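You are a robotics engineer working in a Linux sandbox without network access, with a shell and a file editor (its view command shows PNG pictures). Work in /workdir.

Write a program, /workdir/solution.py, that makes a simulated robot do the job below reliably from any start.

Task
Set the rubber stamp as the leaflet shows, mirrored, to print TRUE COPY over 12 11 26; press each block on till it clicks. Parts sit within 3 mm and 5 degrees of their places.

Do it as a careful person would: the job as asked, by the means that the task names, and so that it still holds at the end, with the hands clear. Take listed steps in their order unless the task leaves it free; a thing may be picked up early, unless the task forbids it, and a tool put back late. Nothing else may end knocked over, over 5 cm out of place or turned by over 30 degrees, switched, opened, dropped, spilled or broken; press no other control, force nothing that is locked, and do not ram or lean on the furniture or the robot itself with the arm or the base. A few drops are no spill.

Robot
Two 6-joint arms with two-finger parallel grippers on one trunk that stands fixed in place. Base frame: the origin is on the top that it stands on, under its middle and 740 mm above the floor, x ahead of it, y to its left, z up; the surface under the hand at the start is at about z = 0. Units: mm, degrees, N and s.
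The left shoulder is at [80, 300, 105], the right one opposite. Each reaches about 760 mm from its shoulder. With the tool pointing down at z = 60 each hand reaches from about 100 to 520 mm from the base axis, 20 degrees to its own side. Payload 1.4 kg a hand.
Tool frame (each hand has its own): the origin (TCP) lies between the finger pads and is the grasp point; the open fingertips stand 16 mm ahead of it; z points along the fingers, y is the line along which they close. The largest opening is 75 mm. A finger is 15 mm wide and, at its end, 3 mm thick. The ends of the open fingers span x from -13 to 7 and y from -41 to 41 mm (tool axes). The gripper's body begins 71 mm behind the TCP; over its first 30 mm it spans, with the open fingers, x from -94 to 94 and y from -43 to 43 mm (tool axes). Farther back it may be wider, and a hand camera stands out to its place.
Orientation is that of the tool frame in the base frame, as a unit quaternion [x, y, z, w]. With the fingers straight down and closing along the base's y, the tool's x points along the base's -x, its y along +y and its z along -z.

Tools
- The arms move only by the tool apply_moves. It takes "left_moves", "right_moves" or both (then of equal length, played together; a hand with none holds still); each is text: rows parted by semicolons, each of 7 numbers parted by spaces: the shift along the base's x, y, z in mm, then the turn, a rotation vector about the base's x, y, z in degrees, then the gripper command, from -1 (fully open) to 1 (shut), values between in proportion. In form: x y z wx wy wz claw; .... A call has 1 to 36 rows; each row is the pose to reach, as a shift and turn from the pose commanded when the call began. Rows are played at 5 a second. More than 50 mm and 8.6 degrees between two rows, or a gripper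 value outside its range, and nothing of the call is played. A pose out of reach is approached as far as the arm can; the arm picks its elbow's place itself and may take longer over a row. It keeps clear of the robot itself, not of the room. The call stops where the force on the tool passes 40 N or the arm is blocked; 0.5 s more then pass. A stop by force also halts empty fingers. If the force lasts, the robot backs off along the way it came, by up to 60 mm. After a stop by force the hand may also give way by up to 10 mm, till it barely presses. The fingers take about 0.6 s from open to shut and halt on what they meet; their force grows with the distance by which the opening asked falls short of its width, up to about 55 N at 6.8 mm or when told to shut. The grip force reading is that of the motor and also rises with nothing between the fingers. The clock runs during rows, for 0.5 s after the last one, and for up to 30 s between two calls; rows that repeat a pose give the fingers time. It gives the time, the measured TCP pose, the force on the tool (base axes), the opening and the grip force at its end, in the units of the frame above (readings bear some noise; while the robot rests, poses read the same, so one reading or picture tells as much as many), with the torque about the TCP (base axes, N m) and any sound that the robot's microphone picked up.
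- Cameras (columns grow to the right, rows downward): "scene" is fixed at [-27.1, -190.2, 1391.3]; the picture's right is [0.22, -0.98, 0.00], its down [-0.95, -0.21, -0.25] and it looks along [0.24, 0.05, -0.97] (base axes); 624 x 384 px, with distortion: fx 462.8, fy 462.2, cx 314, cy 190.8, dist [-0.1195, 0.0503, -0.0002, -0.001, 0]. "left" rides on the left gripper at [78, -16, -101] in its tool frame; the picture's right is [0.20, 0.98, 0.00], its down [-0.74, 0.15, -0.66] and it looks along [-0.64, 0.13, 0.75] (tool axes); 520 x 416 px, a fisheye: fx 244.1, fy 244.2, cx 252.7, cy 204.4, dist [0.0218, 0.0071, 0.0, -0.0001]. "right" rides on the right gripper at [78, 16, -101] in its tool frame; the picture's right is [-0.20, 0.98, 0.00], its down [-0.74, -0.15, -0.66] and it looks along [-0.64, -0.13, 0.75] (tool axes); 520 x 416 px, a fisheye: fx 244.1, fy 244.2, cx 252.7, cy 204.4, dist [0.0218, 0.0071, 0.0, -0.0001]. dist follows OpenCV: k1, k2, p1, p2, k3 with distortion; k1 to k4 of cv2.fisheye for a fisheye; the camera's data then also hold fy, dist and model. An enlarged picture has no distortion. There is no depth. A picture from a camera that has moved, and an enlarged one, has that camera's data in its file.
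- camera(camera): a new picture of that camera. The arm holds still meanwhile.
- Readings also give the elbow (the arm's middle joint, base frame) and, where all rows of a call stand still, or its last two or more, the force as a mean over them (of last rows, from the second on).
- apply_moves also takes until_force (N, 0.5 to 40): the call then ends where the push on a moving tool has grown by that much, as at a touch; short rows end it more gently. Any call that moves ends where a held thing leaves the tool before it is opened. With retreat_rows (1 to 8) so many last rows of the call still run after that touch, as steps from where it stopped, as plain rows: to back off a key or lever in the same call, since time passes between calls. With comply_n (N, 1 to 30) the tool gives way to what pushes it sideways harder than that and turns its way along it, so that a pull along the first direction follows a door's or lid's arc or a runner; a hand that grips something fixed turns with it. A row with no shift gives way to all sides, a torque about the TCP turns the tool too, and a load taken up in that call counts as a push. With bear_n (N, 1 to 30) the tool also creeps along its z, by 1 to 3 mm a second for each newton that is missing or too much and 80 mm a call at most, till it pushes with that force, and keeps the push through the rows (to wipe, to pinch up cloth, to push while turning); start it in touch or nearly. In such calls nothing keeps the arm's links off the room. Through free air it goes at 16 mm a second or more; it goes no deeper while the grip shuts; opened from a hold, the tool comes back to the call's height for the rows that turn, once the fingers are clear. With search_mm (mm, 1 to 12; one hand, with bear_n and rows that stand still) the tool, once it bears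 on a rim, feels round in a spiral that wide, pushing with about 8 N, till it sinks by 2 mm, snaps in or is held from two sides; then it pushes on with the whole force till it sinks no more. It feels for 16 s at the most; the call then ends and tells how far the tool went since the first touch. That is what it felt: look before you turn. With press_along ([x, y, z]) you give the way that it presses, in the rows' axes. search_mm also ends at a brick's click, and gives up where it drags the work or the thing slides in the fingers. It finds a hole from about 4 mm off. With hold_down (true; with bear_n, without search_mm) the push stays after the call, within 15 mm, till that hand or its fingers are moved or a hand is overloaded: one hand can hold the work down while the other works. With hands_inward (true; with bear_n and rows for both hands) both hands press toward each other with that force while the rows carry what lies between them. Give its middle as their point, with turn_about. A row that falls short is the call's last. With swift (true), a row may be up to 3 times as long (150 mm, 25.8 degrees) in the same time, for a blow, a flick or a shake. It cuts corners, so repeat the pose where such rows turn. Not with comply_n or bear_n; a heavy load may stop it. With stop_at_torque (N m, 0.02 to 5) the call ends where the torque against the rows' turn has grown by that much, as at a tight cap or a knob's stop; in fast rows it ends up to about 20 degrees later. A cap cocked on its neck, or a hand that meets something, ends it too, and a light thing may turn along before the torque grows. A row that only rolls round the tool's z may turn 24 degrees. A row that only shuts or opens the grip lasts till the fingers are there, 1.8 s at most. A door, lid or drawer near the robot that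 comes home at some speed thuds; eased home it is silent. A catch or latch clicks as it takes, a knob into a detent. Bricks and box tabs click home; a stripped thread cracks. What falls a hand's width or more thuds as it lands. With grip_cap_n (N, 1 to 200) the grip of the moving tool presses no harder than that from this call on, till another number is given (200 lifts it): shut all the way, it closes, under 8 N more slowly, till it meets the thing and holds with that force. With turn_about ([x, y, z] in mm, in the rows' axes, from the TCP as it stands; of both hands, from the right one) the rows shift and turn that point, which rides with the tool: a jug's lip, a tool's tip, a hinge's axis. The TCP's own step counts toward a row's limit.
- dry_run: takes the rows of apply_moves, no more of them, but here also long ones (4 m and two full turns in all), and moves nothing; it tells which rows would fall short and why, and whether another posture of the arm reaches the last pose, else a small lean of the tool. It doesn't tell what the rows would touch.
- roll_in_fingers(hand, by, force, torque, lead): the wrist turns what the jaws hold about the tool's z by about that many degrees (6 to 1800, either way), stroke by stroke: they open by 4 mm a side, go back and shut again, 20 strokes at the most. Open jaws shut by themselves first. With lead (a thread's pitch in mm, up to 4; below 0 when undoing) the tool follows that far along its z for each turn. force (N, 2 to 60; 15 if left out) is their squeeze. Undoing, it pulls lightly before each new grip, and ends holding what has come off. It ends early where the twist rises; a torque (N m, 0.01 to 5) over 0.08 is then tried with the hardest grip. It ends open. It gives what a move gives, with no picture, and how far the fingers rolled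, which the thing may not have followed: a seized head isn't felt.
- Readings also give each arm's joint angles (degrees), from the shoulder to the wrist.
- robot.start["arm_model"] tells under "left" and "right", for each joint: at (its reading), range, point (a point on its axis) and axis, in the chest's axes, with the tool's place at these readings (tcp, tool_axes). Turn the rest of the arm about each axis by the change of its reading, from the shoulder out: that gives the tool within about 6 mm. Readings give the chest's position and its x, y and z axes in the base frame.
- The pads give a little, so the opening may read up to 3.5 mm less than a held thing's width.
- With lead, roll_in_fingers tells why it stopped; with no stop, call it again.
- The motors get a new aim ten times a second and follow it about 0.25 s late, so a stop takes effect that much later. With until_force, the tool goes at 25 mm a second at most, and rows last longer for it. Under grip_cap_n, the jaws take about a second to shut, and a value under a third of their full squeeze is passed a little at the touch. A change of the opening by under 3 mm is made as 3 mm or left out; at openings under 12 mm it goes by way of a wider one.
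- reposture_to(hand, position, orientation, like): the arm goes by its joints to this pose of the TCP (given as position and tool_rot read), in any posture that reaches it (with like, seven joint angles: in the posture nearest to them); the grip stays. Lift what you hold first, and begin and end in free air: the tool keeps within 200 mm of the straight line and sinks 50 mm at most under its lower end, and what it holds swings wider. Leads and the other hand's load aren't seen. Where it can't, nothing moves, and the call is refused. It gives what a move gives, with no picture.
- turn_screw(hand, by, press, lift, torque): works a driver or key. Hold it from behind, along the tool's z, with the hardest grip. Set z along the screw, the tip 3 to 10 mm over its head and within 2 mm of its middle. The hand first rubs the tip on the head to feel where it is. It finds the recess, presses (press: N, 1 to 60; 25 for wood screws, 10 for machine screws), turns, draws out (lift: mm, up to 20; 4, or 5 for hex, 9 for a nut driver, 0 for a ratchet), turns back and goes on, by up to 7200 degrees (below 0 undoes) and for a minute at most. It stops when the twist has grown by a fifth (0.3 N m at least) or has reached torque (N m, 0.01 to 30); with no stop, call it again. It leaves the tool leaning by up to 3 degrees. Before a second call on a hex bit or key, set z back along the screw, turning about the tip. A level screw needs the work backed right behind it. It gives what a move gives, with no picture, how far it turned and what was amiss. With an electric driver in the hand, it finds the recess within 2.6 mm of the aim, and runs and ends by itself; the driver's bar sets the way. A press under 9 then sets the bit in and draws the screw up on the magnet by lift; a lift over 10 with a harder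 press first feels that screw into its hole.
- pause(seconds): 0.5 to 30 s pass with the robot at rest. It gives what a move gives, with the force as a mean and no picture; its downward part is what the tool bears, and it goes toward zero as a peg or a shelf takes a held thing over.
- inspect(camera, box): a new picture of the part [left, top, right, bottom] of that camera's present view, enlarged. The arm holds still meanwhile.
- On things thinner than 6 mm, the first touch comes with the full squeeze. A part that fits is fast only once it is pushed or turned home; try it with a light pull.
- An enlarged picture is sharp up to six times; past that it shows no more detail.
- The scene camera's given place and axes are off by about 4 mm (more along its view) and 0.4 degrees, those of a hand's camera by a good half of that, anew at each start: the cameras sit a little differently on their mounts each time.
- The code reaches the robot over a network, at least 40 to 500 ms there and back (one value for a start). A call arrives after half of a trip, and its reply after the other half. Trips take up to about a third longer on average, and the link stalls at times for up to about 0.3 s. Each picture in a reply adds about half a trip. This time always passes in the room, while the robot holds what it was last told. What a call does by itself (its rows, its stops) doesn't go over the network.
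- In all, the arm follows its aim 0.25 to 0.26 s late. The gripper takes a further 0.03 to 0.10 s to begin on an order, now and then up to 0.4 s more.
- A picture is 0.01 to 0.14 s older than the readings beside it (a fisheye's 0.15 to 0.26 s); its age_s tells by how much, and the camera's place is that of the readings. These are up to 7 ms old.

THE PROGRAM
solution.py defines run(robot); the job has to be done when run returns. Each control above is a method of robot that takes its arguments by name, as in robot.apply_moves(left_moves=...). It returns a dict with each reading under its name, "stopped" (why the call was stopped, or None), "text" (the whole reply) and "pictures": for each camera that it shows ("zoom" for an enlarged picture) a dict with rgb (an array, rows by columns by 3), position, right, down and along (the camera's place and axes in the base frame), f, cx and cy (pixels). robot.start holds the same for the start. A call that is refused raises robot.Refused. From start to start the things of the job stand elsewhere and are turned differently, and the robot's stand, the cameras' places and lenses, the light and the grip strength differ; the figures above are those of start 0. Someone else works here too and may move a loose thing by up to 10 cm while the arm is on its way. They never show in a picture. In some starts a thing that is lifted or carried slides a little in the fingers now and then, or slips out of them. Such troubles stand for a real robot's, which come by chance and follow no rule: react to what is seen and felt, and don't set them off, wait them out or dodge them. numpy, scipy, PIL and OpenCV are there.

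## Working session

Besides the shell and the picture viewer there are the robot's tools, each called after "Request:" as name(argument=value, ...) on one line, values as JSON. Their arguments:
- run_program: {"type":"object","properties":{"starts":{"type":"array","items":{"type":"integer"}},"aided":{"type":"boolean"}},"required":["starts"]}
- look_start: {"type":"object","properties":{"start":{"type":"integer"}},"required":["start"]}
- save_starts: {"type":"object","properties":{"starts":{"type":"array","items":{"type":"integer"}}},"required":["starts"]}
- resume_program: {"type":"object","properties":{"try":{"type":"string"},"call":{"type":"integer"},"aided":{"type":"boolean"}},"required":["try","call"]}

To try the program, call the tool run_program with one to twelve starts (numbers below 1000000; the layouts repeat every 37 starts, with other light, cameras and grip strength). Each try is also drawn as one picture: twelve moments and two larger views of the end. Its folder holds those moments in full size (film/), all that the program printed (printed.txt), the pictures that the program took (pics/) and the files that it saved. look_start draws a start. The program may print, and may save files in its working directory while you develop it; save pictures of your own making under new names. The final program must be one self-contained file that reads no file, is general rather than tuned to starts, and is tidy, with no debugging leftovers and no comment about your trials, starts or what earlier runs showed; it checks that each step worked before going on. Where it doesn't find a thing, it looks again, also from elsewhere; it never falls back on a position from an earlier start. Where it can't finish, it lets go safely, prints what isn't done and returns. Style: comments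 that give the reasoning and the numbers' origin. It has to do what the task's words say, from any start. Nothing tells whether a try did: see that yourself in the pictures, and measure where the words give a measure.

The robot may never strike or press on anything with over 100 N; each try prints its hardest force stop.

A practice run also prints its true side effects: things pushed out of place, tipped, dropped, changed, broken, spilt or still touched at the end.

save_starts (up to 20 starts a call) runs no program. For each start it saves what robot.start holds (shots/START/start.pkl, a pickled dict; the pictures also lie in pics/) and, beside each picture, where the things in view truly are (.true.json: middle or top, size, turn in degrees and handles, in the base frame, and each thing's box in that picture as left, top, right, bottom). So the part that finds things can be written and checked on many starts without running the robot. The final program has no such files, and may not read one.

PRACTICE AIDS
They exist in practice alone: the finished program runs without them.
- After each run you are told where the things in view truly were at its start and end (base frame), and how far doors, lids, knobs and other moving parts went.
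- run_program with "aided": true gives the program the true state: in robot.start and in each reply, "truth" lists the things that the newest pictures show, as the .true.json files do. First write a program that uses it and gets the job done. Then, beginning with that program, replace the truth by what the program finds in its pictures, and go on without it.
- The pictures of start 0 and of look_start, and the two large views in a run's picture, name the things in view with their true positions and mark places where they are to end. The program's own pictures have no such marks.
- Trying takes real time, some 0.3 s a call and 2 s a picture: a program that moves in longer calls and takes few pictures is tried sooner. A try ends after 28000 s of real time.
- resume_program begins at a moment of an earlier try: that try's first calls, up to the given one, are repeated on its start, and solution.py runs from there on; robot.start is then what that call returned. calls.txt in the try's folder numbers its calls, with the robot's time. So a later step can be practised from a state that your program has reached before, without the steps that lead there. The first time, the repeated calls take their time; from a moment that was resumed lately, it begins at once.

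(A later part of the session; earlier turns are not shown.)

Request:
run_program(starts=[171,172,173,174,175,176,177,178,180,182,183,36])

```text
start 171: the program ran to its end; ended at 1421 s after 811 calls; force stops 0; side effects: none; picture: runs/037_start171/film.png
truly, at the start (base frame, mm): letter t block middle [200.0, 41.0, 7.0], turned 56.0 degrees; letter r block middle [432.0, 170.0, 7.0], turned -28.0 degrees; letter u block middle [148.0, 6.0, 7.0], turned 91.0 degrees; letter e block middle [160.0, -119.0, 7.0], turned -57.0 degrees; letter c block middle [421.0, 46.0, 7.0], turned 43.0 degrees; letter o block middle [412.0, 126.0, 7.0], turned -106.0 degrees; letter p block middle [371.0, -137.0, 7.0], turned -71.0 degrees; letter y block middle [270.0, 266.0, 7.0], turned 49.0 degrees; figure one block middle [108.0, -187.0, 7.0], turned -19.0 degrees; figure two block middle [320.0, -91.0, 7.0], turned 91.0 degrees; figure one block middle [181.0, -256.0, 7.0], turned 128.0 degrees; figure one block middle [273.0, -125.0, 7.0], turned 158.0 degrees; figure two block middle [385.0, 227.0, 7.0], turned 77.0 degrees; figure six block middle [368.0, -82.0, 7.0], turned 172.0 degrees; leaflet middle [568.0, -90.0, 133.0], turned -113.0 degrees; stamp mount middle [312.0, 75.0, 51.0], turned -105.0 degrees
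truly, at the end (base frame, mm): letter t block middle [315.0, 11.0, 91.0], turned -105.0 degrees; letter r block middle [320.0, 27.0, 91.0], turned -105.0 degrees; letter u block middle [324.0, 42.0, 91.0], turned -105.0 degrees; letter e block middle [328.0, 58.0, 91.0], turned -105.0 degrees; letter c block middle [334.0, 83.0, 91.0], turned -105.0 degrees; letter o block middle [338.0, 98.0, 91.0], turned -105.0 degrees; letter p block middle [342.0, 114.0, 91.0], turned -105.0 degrees; letter y block middle [347.0, 129.0, 91.0], turned -105.0 degrees; figure one block middle [294.0, 88.0, 91.0], turned -105.0 degrees; figure two block middle [284.0, 48.0, 91.0], turned -105.0 degrees; figure one block middle [280.0, 32.0, 91.0], turned -105.0 degrees; figure one block middle [290.0, 73.0, 91.0], turned -105.0 degrees; figure two block middle [301.0, 113.0, 91.0], turned -105.0 degrees; figure six block middle [305.0, 128.0, 91.0], turned -105.0 degrees; stamp mount middle [312.0, 75.0, 51.0], turned -105.0 degrees; leaflet middle [568.0, -90.0, 133.0], turned -113.0 degrees
The stamp is set: all 14 blocks have clicked home and read right.

start 172: the program ran to its end; ended at 1357 s after 726 calls; force stops 0; side effects: none; picture: runs/037_start172/film.png
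truly, at the start (base frame, mm): letter t block middle [63.0, 110.0, 7.0], turned -175.0 degrees; letter r block middle [220.0, -76.0, 7.0], turned 92.0 degrees; letter u block middle [359.0, -76.0, 7.0], turned 122.0 degrees; letter e block middle [323.0, 33.0, 7.0], turned -133.0 degrees; letter c block middle [120.0, 169.0, 7.0], turned -95.0 degrees; letter o block middle [315.0, 282.0, 7.0], turned 153.0 degrees; letter p block middle [213.0, -144.0, 7.0], turned 45.0 degrees; letter y block middle [168.0, 215.0, 7.0], turned -28.0 degrees; figure one block middle [157.0, -10.0, 7.0], turned -69.0 degrees; figure two block middle [311.0, 137.0, 7.0], turned -74.0 degrees; figure one block middle [300.0, 224.0, 7.0], turned 22.0 degrees; figure one block middle [264.0, -77.0, 7.0], turned 84.0 degrees; figure two block middle [252.0, 361.0, 7.0], turned -164.0 degrees; figure six block middle [133.0, 28.0, 7.0], turned -89.0 degrees; leaflet middle [499.0, 202.0, 133.0], turned -77.0 degrees; stamp mount middle [220.0, 65.0, 51.0], turned -81.0 degrees
truly, at the end (base frame, mm): letter t block middle [249.0, 9.0, 91.0], turned -80.0 degrees; letter r block middle [246.0, 24.0, 91.0], turned -80.0 degrees; letter u block middle [244.0, 40.0, 91.0], turned -81.0 degrees; letter e block middle [241.0, 56.0, 91.0], turned -81.0 degrees; letter c block middle [237.0, 81.0, 91.0], turned -81.0 degrees; letter o block middle [234.0, 97.0, 91.0], turned -81.0 degrees; letter p block middle [232.0, 113.0, 91.0], turned -80.0 degrees; letter y block middle [229.0, 129.0, 91.0], turned -81.0 degrees; figure one block middle [207.0, 13.0, 91.0], turned -80.0 degrees; figure two block middle [205.0, 29.0, 91.0], turned -81.0 degrees; figure one block middle [198.0,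 70.0, 91.0], turned -81.0 degrees; figure one block middle [201.0, 54.0, 91.0], turned -81.0 degrees; figure two block middle [194.0, 95.0, 91.0], turned -81.0 degrees; figure six block middle [191.0, 111.0, 91.0], turned -81.0 degrees; stamp mount middle [219.0, 65.0, 51.0], turned -81.0 degrees; leaflet middle [499.0, 202.0, 133.0], turned -77.0 degrees
The stamp is set: all 14 blocks have clicked home and read right.

start 173: the program ran to its end; ended at 1358 s after 763 calls; force stops 0; side effects: none; picture: runs/037_start173/film.png
truly, at the start (base frame, mm): letter t block middle [94.0, -44.0, 7.0], turned 177.0 degrees; letter r block middle [332.0, 305.0, 7.0], turned -50.0 degrees; letter u block middle [296.0, -149.0, 7.0], turned -83.0 degrees; letter e block middle [387.0, -42.0, 7.0], turned -116.0 degrees; letter c block middle [204.0, -186.0, 7.0], turned -161.0 degrees; letter o block middle [404.0, 173.0, 7.0], turned 7.0 degrees; letter p block middle [443.0, -9.0, 7.0], turned 135.0 degrees; letter y block middle [381.0, 222.0, 7.0], turned -76.0 degrees; figure one block middle [51.0, -148.0, 7.0], turned -55.0 degrees; figure two block middle [377.0, 43.0, 7.0], turned 138.0 degrees; figure one block middle [386.0, -126.0, 7.0], turned -36.0 degrees; figure one block middle [490.0, -175.0, 7.0], turned 3.0 degrees; figure two block middle [176.0, 39.0, 7.0], turned -12.0 degrees; figure six block middle [183.0, 193.0, 7.0], turned 11.0 degrees; stamp mount middle [282.0, 75.0, 51.0], turned -81.0 degrees; leaflet middle [605.0, 100.0, 133.0], turned -76.0 degrees
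truly, at the end (base frame, mm): letter t block middle [311.0, 18.0, 91.0], turned -81.0 degrees; letter r block middle [308.0, 34.0, 91.0], turned -81.0 degrees; letter u block middle [306.0, 50.0, 91.0], turned -81.0 degrees; letter e block middle [303.0, 66.0, 91.0], turned -81.0 degrees; letter c block middle [299.0, 91.0, 91.0], turned -81.0 degrees; letter o block middle [297.0, 107.0, 91.0], turned -81.0 degrees; letter p block middle [295.0, 123.0, 91.0], turned -82.0 degrees; letter y block middle [292.0, 139.0, 91.0], turned -81.0 degrees; figure one block middle [261.0, 80.0, 91.0], turned -81.0 degrees; figure two block middle [267.0, 39.0, 91.0], turned -81.0 degrees; figure one block middle [263.0, 64.0, 91.0], turned -81.0 degrees; figure one block middle [270.0, 23.0, 91.0], turned -81.0 degrees; figure two block middle [257.0, 106.0, 91.0], turned -81.0 degrees; figure six block middle [254.0, 121.0, 91.0], turned -81.0 degrees; stamp mount middle [282.0, 75.0, 51.0], turned -81.0 degrees; leaflet middle [605.0, 100.0, 133.0], turned -76.0 degrees
The stamp is set: all 14 blocks have clicked home and read right.

start 174: the program ran to its end; ended at 1350 s after 731 calls; force stops 0; side effects: none; picture: runs/037_start174/film.png
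truly, at the start (base frame, mm): letter t block middle [84.0, -110.0, 7.0], turned 82.0 degrees; letter r block middle [126.0, 32.0, 7.0], turned 108.0 degrees; letter u block middle [132.0, 103.0, 7.0], turned -25.0 degrees; letter e block middle [329.0, -383.0, 7.0], turned -38.0 degrees; letter c block middle [402.0, -224.0, 7.0], turned -143.0 degrees; letter o block middle [99.0, -33.0, 7.0], turned 123.0 degrees; letter p block middle [315.0, -127.0, 7.0], turned -61.0 degrees; letter y block middle [33.0, 87.0, 7.0], turned 1.0 degrees; figure one block middle [141.0, -301.0, 7.0], turned 138.0 degrees; figure two block middle [334.0, 110.0, 7.0], turned 105.0 degrees; figure one block middle [396.0, -302.0, 7.0], turned 18.0 degrees; figure one block middle [64.0, -173.0, 7.0], turned 171.0 degrees; figure two block middle [328.0, -30.0, 7.0], turned -31.0 degrees; figure six block middle [243.0, 78.0, 7.0], turned 72.0 degrees; stamp mount middle [225.0, -105.0, 51.0], turned -86.0 degrees; leaflet middle [552.0, -44.0, 133.0], turned -91.0 degrees
truly, at the end (base frame, mm): letter t block middle [248.0, -165.0, 91.0], turned -86.0 degrees; letter r block middle [247.0, -149.0, 91.0], turned -86.0 degrees; letter u block middle [246.0, -133.0, 91.0], turned -87.0 degrees; letter e block middle [245.0, -117.0, 91.0], turned -86.0 degrees; letter c block middle [244.0, -92.0, 91.0], turned -86.0 degrees; letter o block middle [243.0, -76.0, 91.0], turned -86.0 degrees; letter p block middle [242.0, -60.0, 91.0], turned -86.0 degrees; letter y block middle [241.0, -44.0, 91.0], turned -87.0 degrees; figure one block middle [208.0, -156.0, 91.0], turned -86.0 degrees; figure two block middle [207.0, -140.0, 91.0], turned -86.0 degrees; figure one block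 middle [205.0, -115.0, 91.0], turned -86.0 degrees; figure one block middle [204.0, -99.0, 91.0], turned -87.0 degrees; figure two block middle [203.0, -73.0, 91.0], turned -86.0 degrees; figure six block middle [202.0, -57.0, 91.0], turned -86.0 degrees; stamp mount middle [225.0, -106.0, 51.0], turned -86.0 degrees; leaflet middle [555.0, -44.0, 133.0], turned -91.0 degrees
The stamp is set: all 14 blocks have clicked home and read right.

start 175: the program ran to its end; ended at 1385 s after 733 calls; force stops 0; side effects: none; picture: runs/037_start175/film.png
truly, at the start (base frame, mm): letter t block middle [291.0, 93.0, 7.0], turned 133.0 degrees; letter r block middle [113.0, 66.0, 7.0], turned 65.0 degrees; letter u block middle [220.0, 186.0, 7.0], turned -1.0 degrees; letter e block middle [293.0, -336.0, 7.0], turned -33.0 degrees; letter c block middle [137.0, -156.0, 7.0], turned -97.0 degrees; letter o block middle [219.0, -193.0, 7.0], turned 101.0 degrees; letter p block middle [319.0, -259.0, 7.0], turned 62.0 degrees; letter y block middle [189.0, 263.0, 7.0], turned 35.0 degrees; figure one block middle [290.0, -178.0, 7.0], turned 0.0 degrees; figure two block middle [141.0, 209.0, 7.0], turned 18.0 degrees; figure one block middle [82.0, -153.0, 7.0], turned 53.0 degrees; figure one block middle [179.0, -237.0, 7.0], turned -66.0 degrees; figure two block middle [163.0, 166.0, 7.0], turned -50.0 degrees; figure six block middle [305.0, 219.0, 7.0], turned -175.0 degrees; leaflet middle [499.0, 65.0, 133.0], turned -104.0 degrees; stamp mount middle [261.0, -32.0, 51.0], turned -94.0 degrees
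truly, at the end (base frame, mm): letter t block middle [276.0, -95.0, 91.0], turned -94.0 degrees; letter r block middle [277.0, -79.0, 91.0], turned -94.0 degrees; letter u block middle [278.0, -63.0, 91.0], turned -94.0 degrees; letter e block middle [279.0, -47.0, 91.0], turned -94.0 degrees; letter c block middle [281.0, -21.0, 91.0], turned -94.0 degrees; letter o block middle [282.0, -6.0, 91.0], turned -93.0 degrees; letter p block middle [283.0, 10.0, 91.0], turned -94.0 degrees; letter y block middle [284.0, 26.0, 91.0], turned -94.0 degrees; figure one block middle [240.0, -40.0, 91.0], turned -94.0 degrees; figure two block middle [238.0, -65.0, 91.0], turned -94.0 degrees; figure one block middle [241.0, -24.0, 91.0], turned -94.0 degrees; figure one block middle [237.0, -81.0, 91.0], turned -94.0 degrees; figure two block middle [243.0, 2.0, 91.0], turned -94.0 degrees; figure six block middle [244.0, 18.0, 91.0], turned -94.0 degrees; stamp mount middle [260.0, -33.0, 51.0], turned -94.0 degrees; leaflet middle [499.0, 65.0, 133.0], turned -104.0 degrees
The stamp is set: all 14 blocks have clicked home and read right.

start 176: the program ran to its end; ended at 1957 s after 977 calls; force stops 0; side effects: none; picture: runs/037_start176/film.png
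truly, at the start (base frame, mm): letter t block middle [401.0, 35.0, 7.0], turned -39.0 degrees; letter r block middle [149.0, -69.0, 7.0], turned 79.0 degrees; letter u block middle [264.0, 229.0, 7.0], turned 47.0 degrees; letter e block middle [298.0, -318.0, 7.0], turned 58.0 degrees; letter c block middle [376.0, -41.0, 7.0], turned -140.0 degrees; letter o block middle [227.0, 165.0, 7.0], turned 40.0 degrees; letter p block middle [128.0, -172.0, 7.0], turned 138.0 degrees; letter y block middle [81.0, 136.0, 7.0], turned 46.0 degrees; figure one block middle [164.0, 48.0, 7.0], turned -89.0 degrees; figure two block middle [379.0, -99.0, 7.0], turned 69.0 degrees; figure one block middle [118.0, -9.0, 7.0], turned -13.0 degrees; figure one block middle [161.0, -9.0, 7.0], turned 62.0 degrees; figure two block middle [354.0, 275.0, 7.0], turned -12.0 degrees; figure six block middle [226.0, 325.0, 7.0], turned 101.0 degrees; stamp mount middle [263.0, 9.0, 51.0], turned -91.0 degrees; leaflet middle [591.0, -14.0, 133.0], turned -90.0 degrees
truly, at the end (base frame, mm): letter t block middle [283.0, -53.0, 91.0], turned -90.0 degrees; letter r block middle [283.0, -37.0, 91.0], turned -91.0 degrees; letter u block middle [283.0, -21.0, 91.0], turned -93.0 degrees; letter e block middle [284.0, -5.0, 91.0], turned -90.0 degrees; letter c block middle [284.0, 21.0, 91.0], turned -91.0 degrees; letter o block middle [285.0, 37.0, 91.0], turned -91.0 degrees; letter p block middle [285.0, 53.0, 91.0], turned -90.0 degrees; letter y block middle [285.0, 69.0, 91.0], turned -93.0 degrees; figure one block middle [244.0, 1.0, 91.0], turned -91.0 degrees; figure two block middle [243.0, -25.0, 91.0], turned -91.0 degrees; figure one block middle [243.0, -41.0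, 91.0], turned -90.0 degrees; figure one block middle [244.0, 17.0, 91.0], turned -93.0 degrees; figure two block middle [245.0, 43.0, 91.0], turned -93.0 degrees; figure six block middle [245.0, 59.0, 91.0], turned -94.0 degrees; stamp mount middle [264.0, 9.0, 51.0], turned -91.0 degrees
The stamp is set: all 14 blocks have clicked home and read right.

start 177: the program ran to its end; ended at 1504 s after 717 calls; force stops 0; side effects: none; picture: runs/037_start177/film.png
truly, at the start (base frame, mm): letter t block middle [201.0, 9.0, 7.0], turned 88.0 degrees; letter r block middle [483.0, 452.0, 7.0], turned 123.0 degrees; letter u block middle [306.0, 265.0, 7.0], turned -21.0 degrees; letter e block middle [221.0, 359.0, 7.0], turned -23.0 degrees; letter c block middle [273.0, 321.0, 7.0], turned 179.0 degrees; letter o block middle [473.0, 277.0, 7.0], turned 178.0 degrees; letter p block middle [234.0, -52.0, 7.0], turned 29.0 degrees; letter y block middle [367.0, 59.0, 7.0], turned 159.0 degrees; figure one block middle [232.0, 238.0, 7.0], turned 30.0 degrees; figure two block middle [513.0, 544.0, 7.0], turned -1.0 degrees; figure one block middle [129.0, 207.0, 7.0], turned -19.0 degrees; figure one block middle [229.0, 77.0, 7.0], turned -49.0 degrees; figure two block middle [506.0, 250.0, 7.0], turned -37.0 degrees; figure six block middle [491.0, 178.0, 7.0], turned 123.0 degrees; stamp mount middle [366.0, 190.0, 51.0], turned -134.0 degrees; leaflet middle [518.0, -90.0, 133.0], turned -138.0 degrees
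truly, at the end (base frame, mm): letter t block middle [338.0, 133.0, 91.0], turned -134.0 degrees; letter r block middle [349.0, 144.0, 91.0], turned -134.0 degrees; letter u block middle [360.0, 156.0, 91.0], turned -134.0 degrees; letter e block middle [371.0, 167.0, 91.0], turned -134.0 degrees; letter c block middle [389.0, 186.0, 91.0], turned -135.0 degrees; letter o block middle [400.0, 197.0, 91.0], turned -134.0 degrees; letter p block middle [411.0, 209.0, 91.0], turned -134.0 degrees; letter y block middle [422.0, 220.0, 91.0], turned -134.0 degrees; figure one block middle [357.0, 210.0, 91.0], turned -134.0 degrees; figure two block middle [375.0, 228.0, 91.0], turned -134.0 degrees; figure one block middle [346.0, 198.0, 91.0], turned -134.0 degrees; figure one block middle [317.0, 169.0, 91.0], turned -135.0 degrees; figure two block middle [328.0, 180.0, 91.0], turned -134.0 degrees; figure six block middle [386.0, 240.0, 91.0], turned -134.0 degrees; stamp mount middle [366.0, 190.0, 51.0], turned -134.0 degrees; leaflet middle [518.0, -90.0, 133.0], turned -138.0 degrees
The stamp is set: all 14 blocks have clicked home and read right.

start 178: the program ran to its end; ended at 1426 s after 762 calls; force stops 0; side effects: none; picture: runs/037_start178/film.png
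truly, at the start (base frame, mm): letter t block middle [230.0, -37.0, 7.0], turned -57.0 degrees; letter r block middle [396.0, 28.0, 7.0], turned 136.0 degrees; letter u block middle [414.0, 255.0, 7.0], turned -141.0 degrees; letter e block middle [414.0, -46.0, 7.0], turned -53.0 degrees; letter c block middle [439.0, 35.0, 7.0], turned 115.0 degrees; letter o block middle [208.0, 43.0, 7.0], turned 164.0 degrees; letter p block middle [191.0, -169.0, 7.0], turned 64.0 degrees; letter y block middle [231.0, 262.0, 7.0], turned 160.0 degrees; figure one block middle [307.0, -14.0, 7.0], turned 89.0 degrees; figure two block middle [472.0, 245.0, 7.0], turned -65.0 degrees; figure one block middle [227.0, 128.0, 7.0], turned 36.0 degrees; figure one block middle [162.0, 249.0, 7.0], turned 107.0 degrees; figure two block middle [257.0, 328.0, 7.0], turned -56.0 degrees; figure six block middle [190.0, 450.0, 7.0], turned -4.0 degrees; stamp mount middle [305.0, 146.0, 51.0], turned -95.0 degrees; leaflet middle [605.0, 176.0, 133.0], turned -94.0 degrees
truly, at the end (base frame, mm): letter t block middle [319.0, 83.0, 91.0], turned -95.0 degrees; letter r block middle [320.0, 99.0, 91.0], turned -96.0 degrees; letter u block middle [322.0, 115.0, 91.0], turned -95.0 degrees; letter e block middle [323.0, 131.0, 91.0], turned -95.0 degrees; letter c block middle [325.0, 157.0, 91.0], turned -96.0 degrees; letter o block middle [327.0, 173.0, 91.0], turned -95.0 degrees; letter p block middle [328.0, 188.0, 91.0], turned -95.0 degrees; letter y block middle [329.0, 204.0, 91.0], turned -95.0 degrees; figure one block middle [280.0, 98.0, 91.0], turned -95.0 degrees; figure two block middle [281.0, 114.0, 91.0], turned -96.0 degrees; figure one block middle [284.0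, 139.0, 91.0], turned -95.0 degrees; figure one block middle [285.0, 155.0, 91.0], turned -95.0 degrees; figure two block middle [287.0, 181.0, 91.0], turned -95.0 degrees; figure six block middle [289.0, 197.0, 91.0], turned -95.0 degrees; stamp mount middle [304.0, 146.0, 51.0], turned -95.0 degrees; leaflet middle [605.0, 176.0, 133.0], turned -94.0 degrees
The stamp is set: all 14 blocks have clicked home and read right.

start 180: the program ran to its end; ended at 1314 s after 688 calls; force stops 0; side effects: none; picture: runs/037_start180/film.png
truly, at the start (base frame, mm): letter t block middle [116.0, 30.0, 7.0], turned -103.0 degrees; letter r block middle [225.0, -201.0, 7.0], turned 165.0 degrees; letter u block middle [375.0, 194.0, 7.0], turned 122.0 degrees; letter e block middle [288.0, 184.0, 7.0], turned 119.0 degrees; letter c block middle [366.0, 4.0, 7.0], turned -110.0 degrees; letter o block middle [257.0, 222.0, 7.0], turned -115.0 degrees; letter p block middle [259.0, -141.0, 7.0], turned -63.0 degrees; letter y block middle [242.0, 275.0, 7.0], turned -101.0 degrees; figure one block middle [393.0, -289.0, 7.0], turned 19.0 degrees; figure two block middle [268.0, -198.0, 7.0], turned -156.0 degrees; figure one block middle [121.0, -99.0, 7.0], turned 87.0 degrees; figure one block middle [149.0, -193.0, 7.0], turned -10.0 degrees; figure two block middle [329.0, 119.0, 7.0], turned 25.0 degrees; figure six block middle [180.0, 269.0, 7.0], turned 178.0 degrees; leaflet middle [570.0, 75.0, 133.0], turned -93.0 degrees; stamp mount middle [265.0, 3.0, 51.0], turned -86.0 degrees
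truly, at the end (base frame, mm): letter t block middle [288.0, -55.0, 91.0], turned -87.0 degrees; letter r block middle [287.0, -39.0, 91.0], turned -86.0 degrees; letter u block middle [286.0, -23.0, 91.0], turned -87.0 degrees; letter e block middle [285.0, -8.0, 91.0], turned -87.0 degrees; letter c block middle [283.0, 18.0, 91.0], turned -87.0 degrees; letter o block middle [282.0, 34.0, 91.0], turned -87.0 degrees; letter p block middle [281.0, 50.0, 91.0], turned -86.0 degrees; letter y block middle [280.0, 66.0, 91.0], turned -87.0 degrees; figure one block middle [247.0, -47.0, 91.0], turned -86.0 degrees; figure two block middle [246.0, -31.0, 91.0], turned -87.0 degrees; figure one block middle [245.0, -5.0, 91.0], turned -86.0 degrees; figure one block middle [244.0, 11.0, 91.0], turned -86.0 degrees; figure two block middle [242.0, 36.0, 91.0], turned -87.0 degrees; figure six block middle [241.0, 52.0, 91.0], turned -87.0 degrees; stamp mount middle [264.0, 4.0, 51.0], turned -86.0 degrees; leaflet middle [570.0, 75.0, 133.0], turned -93.0 degrees
The stamp is set: all 14 blocks have clicked home and read right.

start 182: the program ran to its end; ended at 1664 s after 742 calls; force stops 0; side effects: none; picture: runs/037_start182/film.png
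truly, at the start (base frame, mm): letter t block middle [148.0, -127.0, 7.0], turned -28.0 degrees; letter r block middle [111.0, -21.0, 7.0], turned -114.0 degrees; letter u block middle [362.0, 158.0, 7.0], turned -73.0 degrees; letter e block middle [360.0, -112.0, 7.0], turned -178.0 degrees; letter c block middle [385.0, -229.0, 7.0], turned 60.0 degrees; letter o block middle [30.0, 158.0, 7.0], turned 67.0 degrees; letter p block middle [115.0, -74.0, 7.0], turned 118.0 degrees; letter y block middle [439.0, 90.0, 7.0], turned 64.0 degrees; figure one block middle [196.0, -219.0, 7.0], turned -42.0 degrees; figure two block middle [324.0, -217.0, 7.0], turned 93.0 degrees; figure one block middle [247.0, -348.0, 7.0], turned -116.0 degrees; figure one block middle [276.0, -233.0, 7.0], turned -139.0 degrees; figure two block middle [195.0, 6.0, 7.0], turned 3.0 degrees; figure six block middle [360.0, -63.0, 7.0], turned 56.0 degrees; stamp mount middle [270.0, -85.0, 51.0], turned -94.0 degrees; leaflet middle [591.0, -64.0, 133.0], turned -101.0 degrees
truly, at the end (base frame, mm): letter t block middle [286.0, -147.0, 91.0], turned -94.0 degrees; letter r block middle [287.0, -131.0, 91.0], turned -94.0 degrees; letter u block middle [288.0, -115.0, 91.0], turned -94.0 degrees; letter e block middle [289.0, -99.0, 91.0], turned -94.0 degrees; letter c block middle [291.0, -74.0, 91.0], turned -93.0 degrees; letter o block middle [292.0, -58.0, 91.0], turned -94.0 degrees; letter p block middle [293.0, -42.0, 91.0], turned -93.0 degrees; letter y block middle [294.0, -26.0, 91.0], turned -93.0 degrees; figure one block middle [251.0, -76.0, 91.0], turned -93.0 degrees; figure two block middle [248.0, -118.0, 91.0], turned -93.0 degrees; figure one block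 middle [247.0, -134.0, 91.0], turned -93.0 degrees; figure one block middle [250.0, -92.0, 91.0], turned -94.0 degrees; figure two block middle [253.0, -51.0, 91.0], turned -94.0 degrees; figure six block middle [254.0, -35.0, 91.0], turned -94.0 degrees; stamp mount middle [270.0, -85.0, 51.0], turned -94.0 degrees
The stamp is set: all 14 blocks have clicked home and read right.

start 183: the program ran to its end; ended at 1177 s after 676 calls; force stops 0; side effects: none; picture: runs/037_start183/film.png
truly, at the start (base frame, mm): letter t block middle [237.0, -123.0, 7.0], turned -121.0 degrees; letter r block middle [369.0, 163.0, 7.0], turned -111.0 degrees; letter u block middle [369.0, 3.0, 7.0], turned 0.0 degrees; letter e block middle [354.0, -121.0, 7.0], turned -158.0 degrees; letter c block middle [356.0, -51.0, 7.0], turned 136.0 degrees; letter o block middle [122.0, -19.0, 7.0], turned -159.0 degrees; letter p block middle [122.0, -108.0, 7.0], turned 157.0 degrees; letter y block middle [342.0, 83.0, 7.0], turned -147.0 degrees; figure one block middle [60.0, -174.0, 7.0], turned 103.0 degrees; figure two block middle [230.0, 169.0, 7.0], turned 121.0 degrees; figure one block middle [277.0, -218.0, 7.0], turned -30.0 degrees; figure one block middle [323.0, -318.0, 7.0], turned 87.0 degrees; figure two block middle [180.0, 178.0, 7.0], turned 4.0 degrees; figure six block middle [58.0, 172.0, 7.0], turned -166.0 degrees; leaflet middle [528.0, 107.0, 133.0], turned -93.0 degrees; stamp mount middle [228.0, 27.0, 51.0], turned -88.0 degrees
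truly, at the end (base frame, mm): letter t block middle [249.0, -33.0, 91.0], turned -88.0 degrees; letter r block middle [249.0, -17.0, 91.0], turned -88.0 degrees; letter u block middle [248.0, -1.0, 91.0], turned -87.0 degrees; letter e block middle [247.0, 15.0, 91.0], turned -88.0 degrees; letter c block middle [247.0, 40.0, 91.0], turned -88.0 degrees; letter o block middle [246.0, 56.0, 91.0], turned -88.0 degrees; letter p block middle [246.0, 72.0, 91.0], turned -88.0 degrees; letter y block middle [245.0, 88.0, 91.0], turned -89.0 degrees; figure one block middle [207.0, 34.0, 91.0], turned -88.0 degrees; figure two block middle [208.0, -7.0, 91.0], turned -89.0 degrees; figure one block middle [207.0, 18.0, 91.0], turned -88.0 degrees; figure one block middle [209.0, -23.0, 91.0], turned -88.0 degrees; figure two block middle [206.0, 60.0, 91.0], turned -88.0 degrees; figure six block middle [205.0, 76.0, 91.0], turned -89.0 degrees; stamp mount middle [227.0, 27.0, 51.0], turned -88.0 degrees; leaflet middle [528.0, 107.0, 133.0], turned -93.0 degrees
The stamp is set: all 14 blocks have clicked home and read right.

start 36: the program ran to its end; ended at 1321 s after 707 calls; force stops 0; side effects: none; picture: runs/037_start36/film.png
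truly, at the start (base frame, mm): letter t block middle [137.0, -172.0, 7.0], turned 151.0 degrees; letter r block middle [207.0, 54.0, 7.0], turned 146.0 degrees; letter u block middle [331.0, 151.0, 7.0], turned 23.0 degrees; letter e block middle [188.0, -39.0, 7.0], turned -57.0 degrees; letter c block middle [422.0, -109.0, 7.0], turned 83.0 degrees; letter o block middle [399.0, 26.0, 7.0], turned 86.0 degrees; letter p block middle [235.0, -232.0, 7.0], turned -109.0 degrees; letter y block middle [247.0, 156.0, 7.0], turned 6.0 degrees; figure one block middle [379.0, 87.0, 7.0], turned 90.0 degrees; figure two block middle [315.0, 268.0, 7.0], turned 171.0 degrees; figure one block middle [340.0, -190.0, 7.0], turned -45.0 degrees; figure one block middle [225.0, -161.0, 7.0], turned 21.0 degrees; figure two block middle [382.0, 140.0, 7.0], turned 33.0 degrees; figure six block middle [464.0, 230.0, 7.0], turned -58.0 degrees; stamp mount middle [299.0, -23.0, 51.0], turned -95.0 degrees; leaflet middle [617.0, -53.0, 133.0], turned -101.0 degrees
truly, at the end (base frame, mm): letter t block middle [313.0, -85.0, 91.0], turned -96.0 degrees; letter r block middle [315.0, -69.0, 91.0], turned -96.0 degrees; letter u block middle [316.0, -53.0, 91.0], turned -95.0 degrees; letter e block middle [318.0, -37.0, 91.0], turned -96.0 degrees; letter c block middle [320.0, -12.0, 91.0], turned -95.0 degrees; letter o block middle [322.0, 4.0, 91.0], turned -95.0 degrees; letter p block middle [323.0, 20.0, 91.0], turned -95.0 degrees; letter y block middle [325.0, 36.0, 91.0], turned -96.0 degrees; figure one block middle [280.0, -12.0, 91.0], turned -96.0 degrees; figure two block middle [283.0, 13.0, 91.0], turned -96.0 degrees; figure one block middle [274.0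, -70.0, 91.0], turned -96.0 degrees; figure one block middle [278.0, -28.0, 91.0], turned -96.0 degrees; figure two block middle [276.0, -54.0, 91.0], turned -96.0 degrees; figure six block middle [284.0, 29.0, 91.0], turned -96.0 degrees; stamp mount middle [299.0, -22.0, 51.0], turned -96.0 degrees
The stamp is set: all 14 blocks have clicked home and read right.
```

```bash
cd /workdir; cmp solution.py final_v2.py && cmp solution.py runs/037_start36/solution.py && echo "final file is the one that ran"; ls runs/037_start36; cat runs/03[67]_*/calls.txt | awk '{$1=$2=$3="";print}' | sort | uniq -c | sort -rn | head -6; grep -l "left the tool\|thud" runs/03[67]_*/*.txt | head
```

```text
final file is the one that ran
calls.txt
film
film.png
pics
printed.txt
solution.py
  14136    apply_moves
   3804    inspect
     27    reposture_to
```

View /workdir/runs/037_start36/film.png

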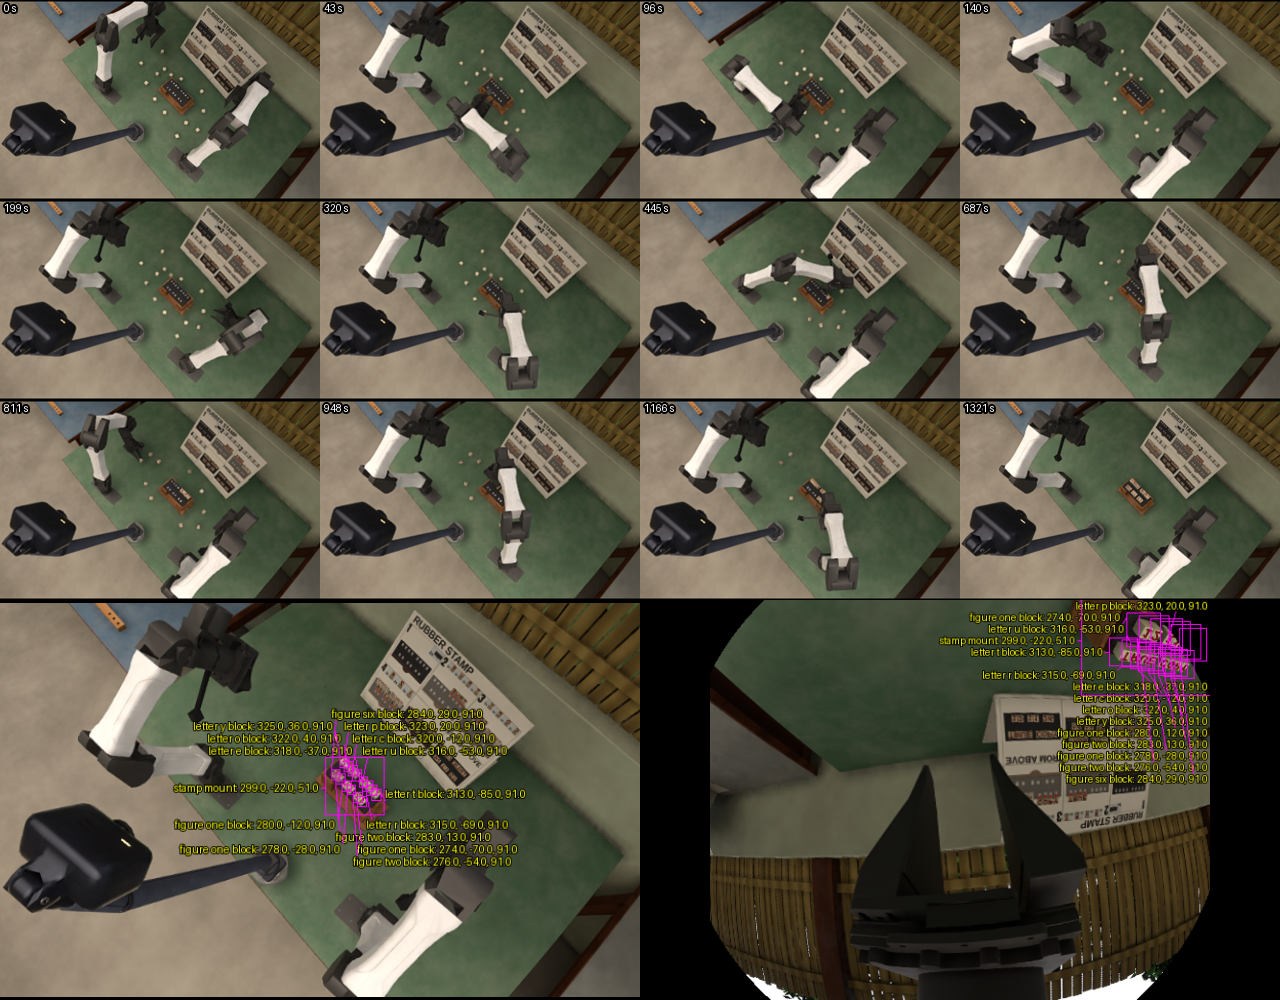

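```bash
cd /workdir && cmp solution.py final_v2.py && echo same && python3 -c "import ast;ast.parse(open('solution.py').read());print('parses')" && wc -l solution.py && grep -nE "open\(|pickle|imwrite|np\.load|np\.save|truth" solution.py; ls runs | tail -30
```

```text
same
parses
2384 solution.py
1006:    """A Kalman filter for what separates the readings from the truth.
035_start153
035_start154
035_start155
035_start156
035_start157
035_start158
036_start159
036_start160
036_start161
036_start162
036_start163
036_start164
036_start165
036_start166
036_start167
036_start168
036_start169
036_start170
037_start171
037_start172
037_start173
037_start174
037_start175
037_start176
037_start177
037_start178
037_start180
037_start182
037_start183
037_start36
```

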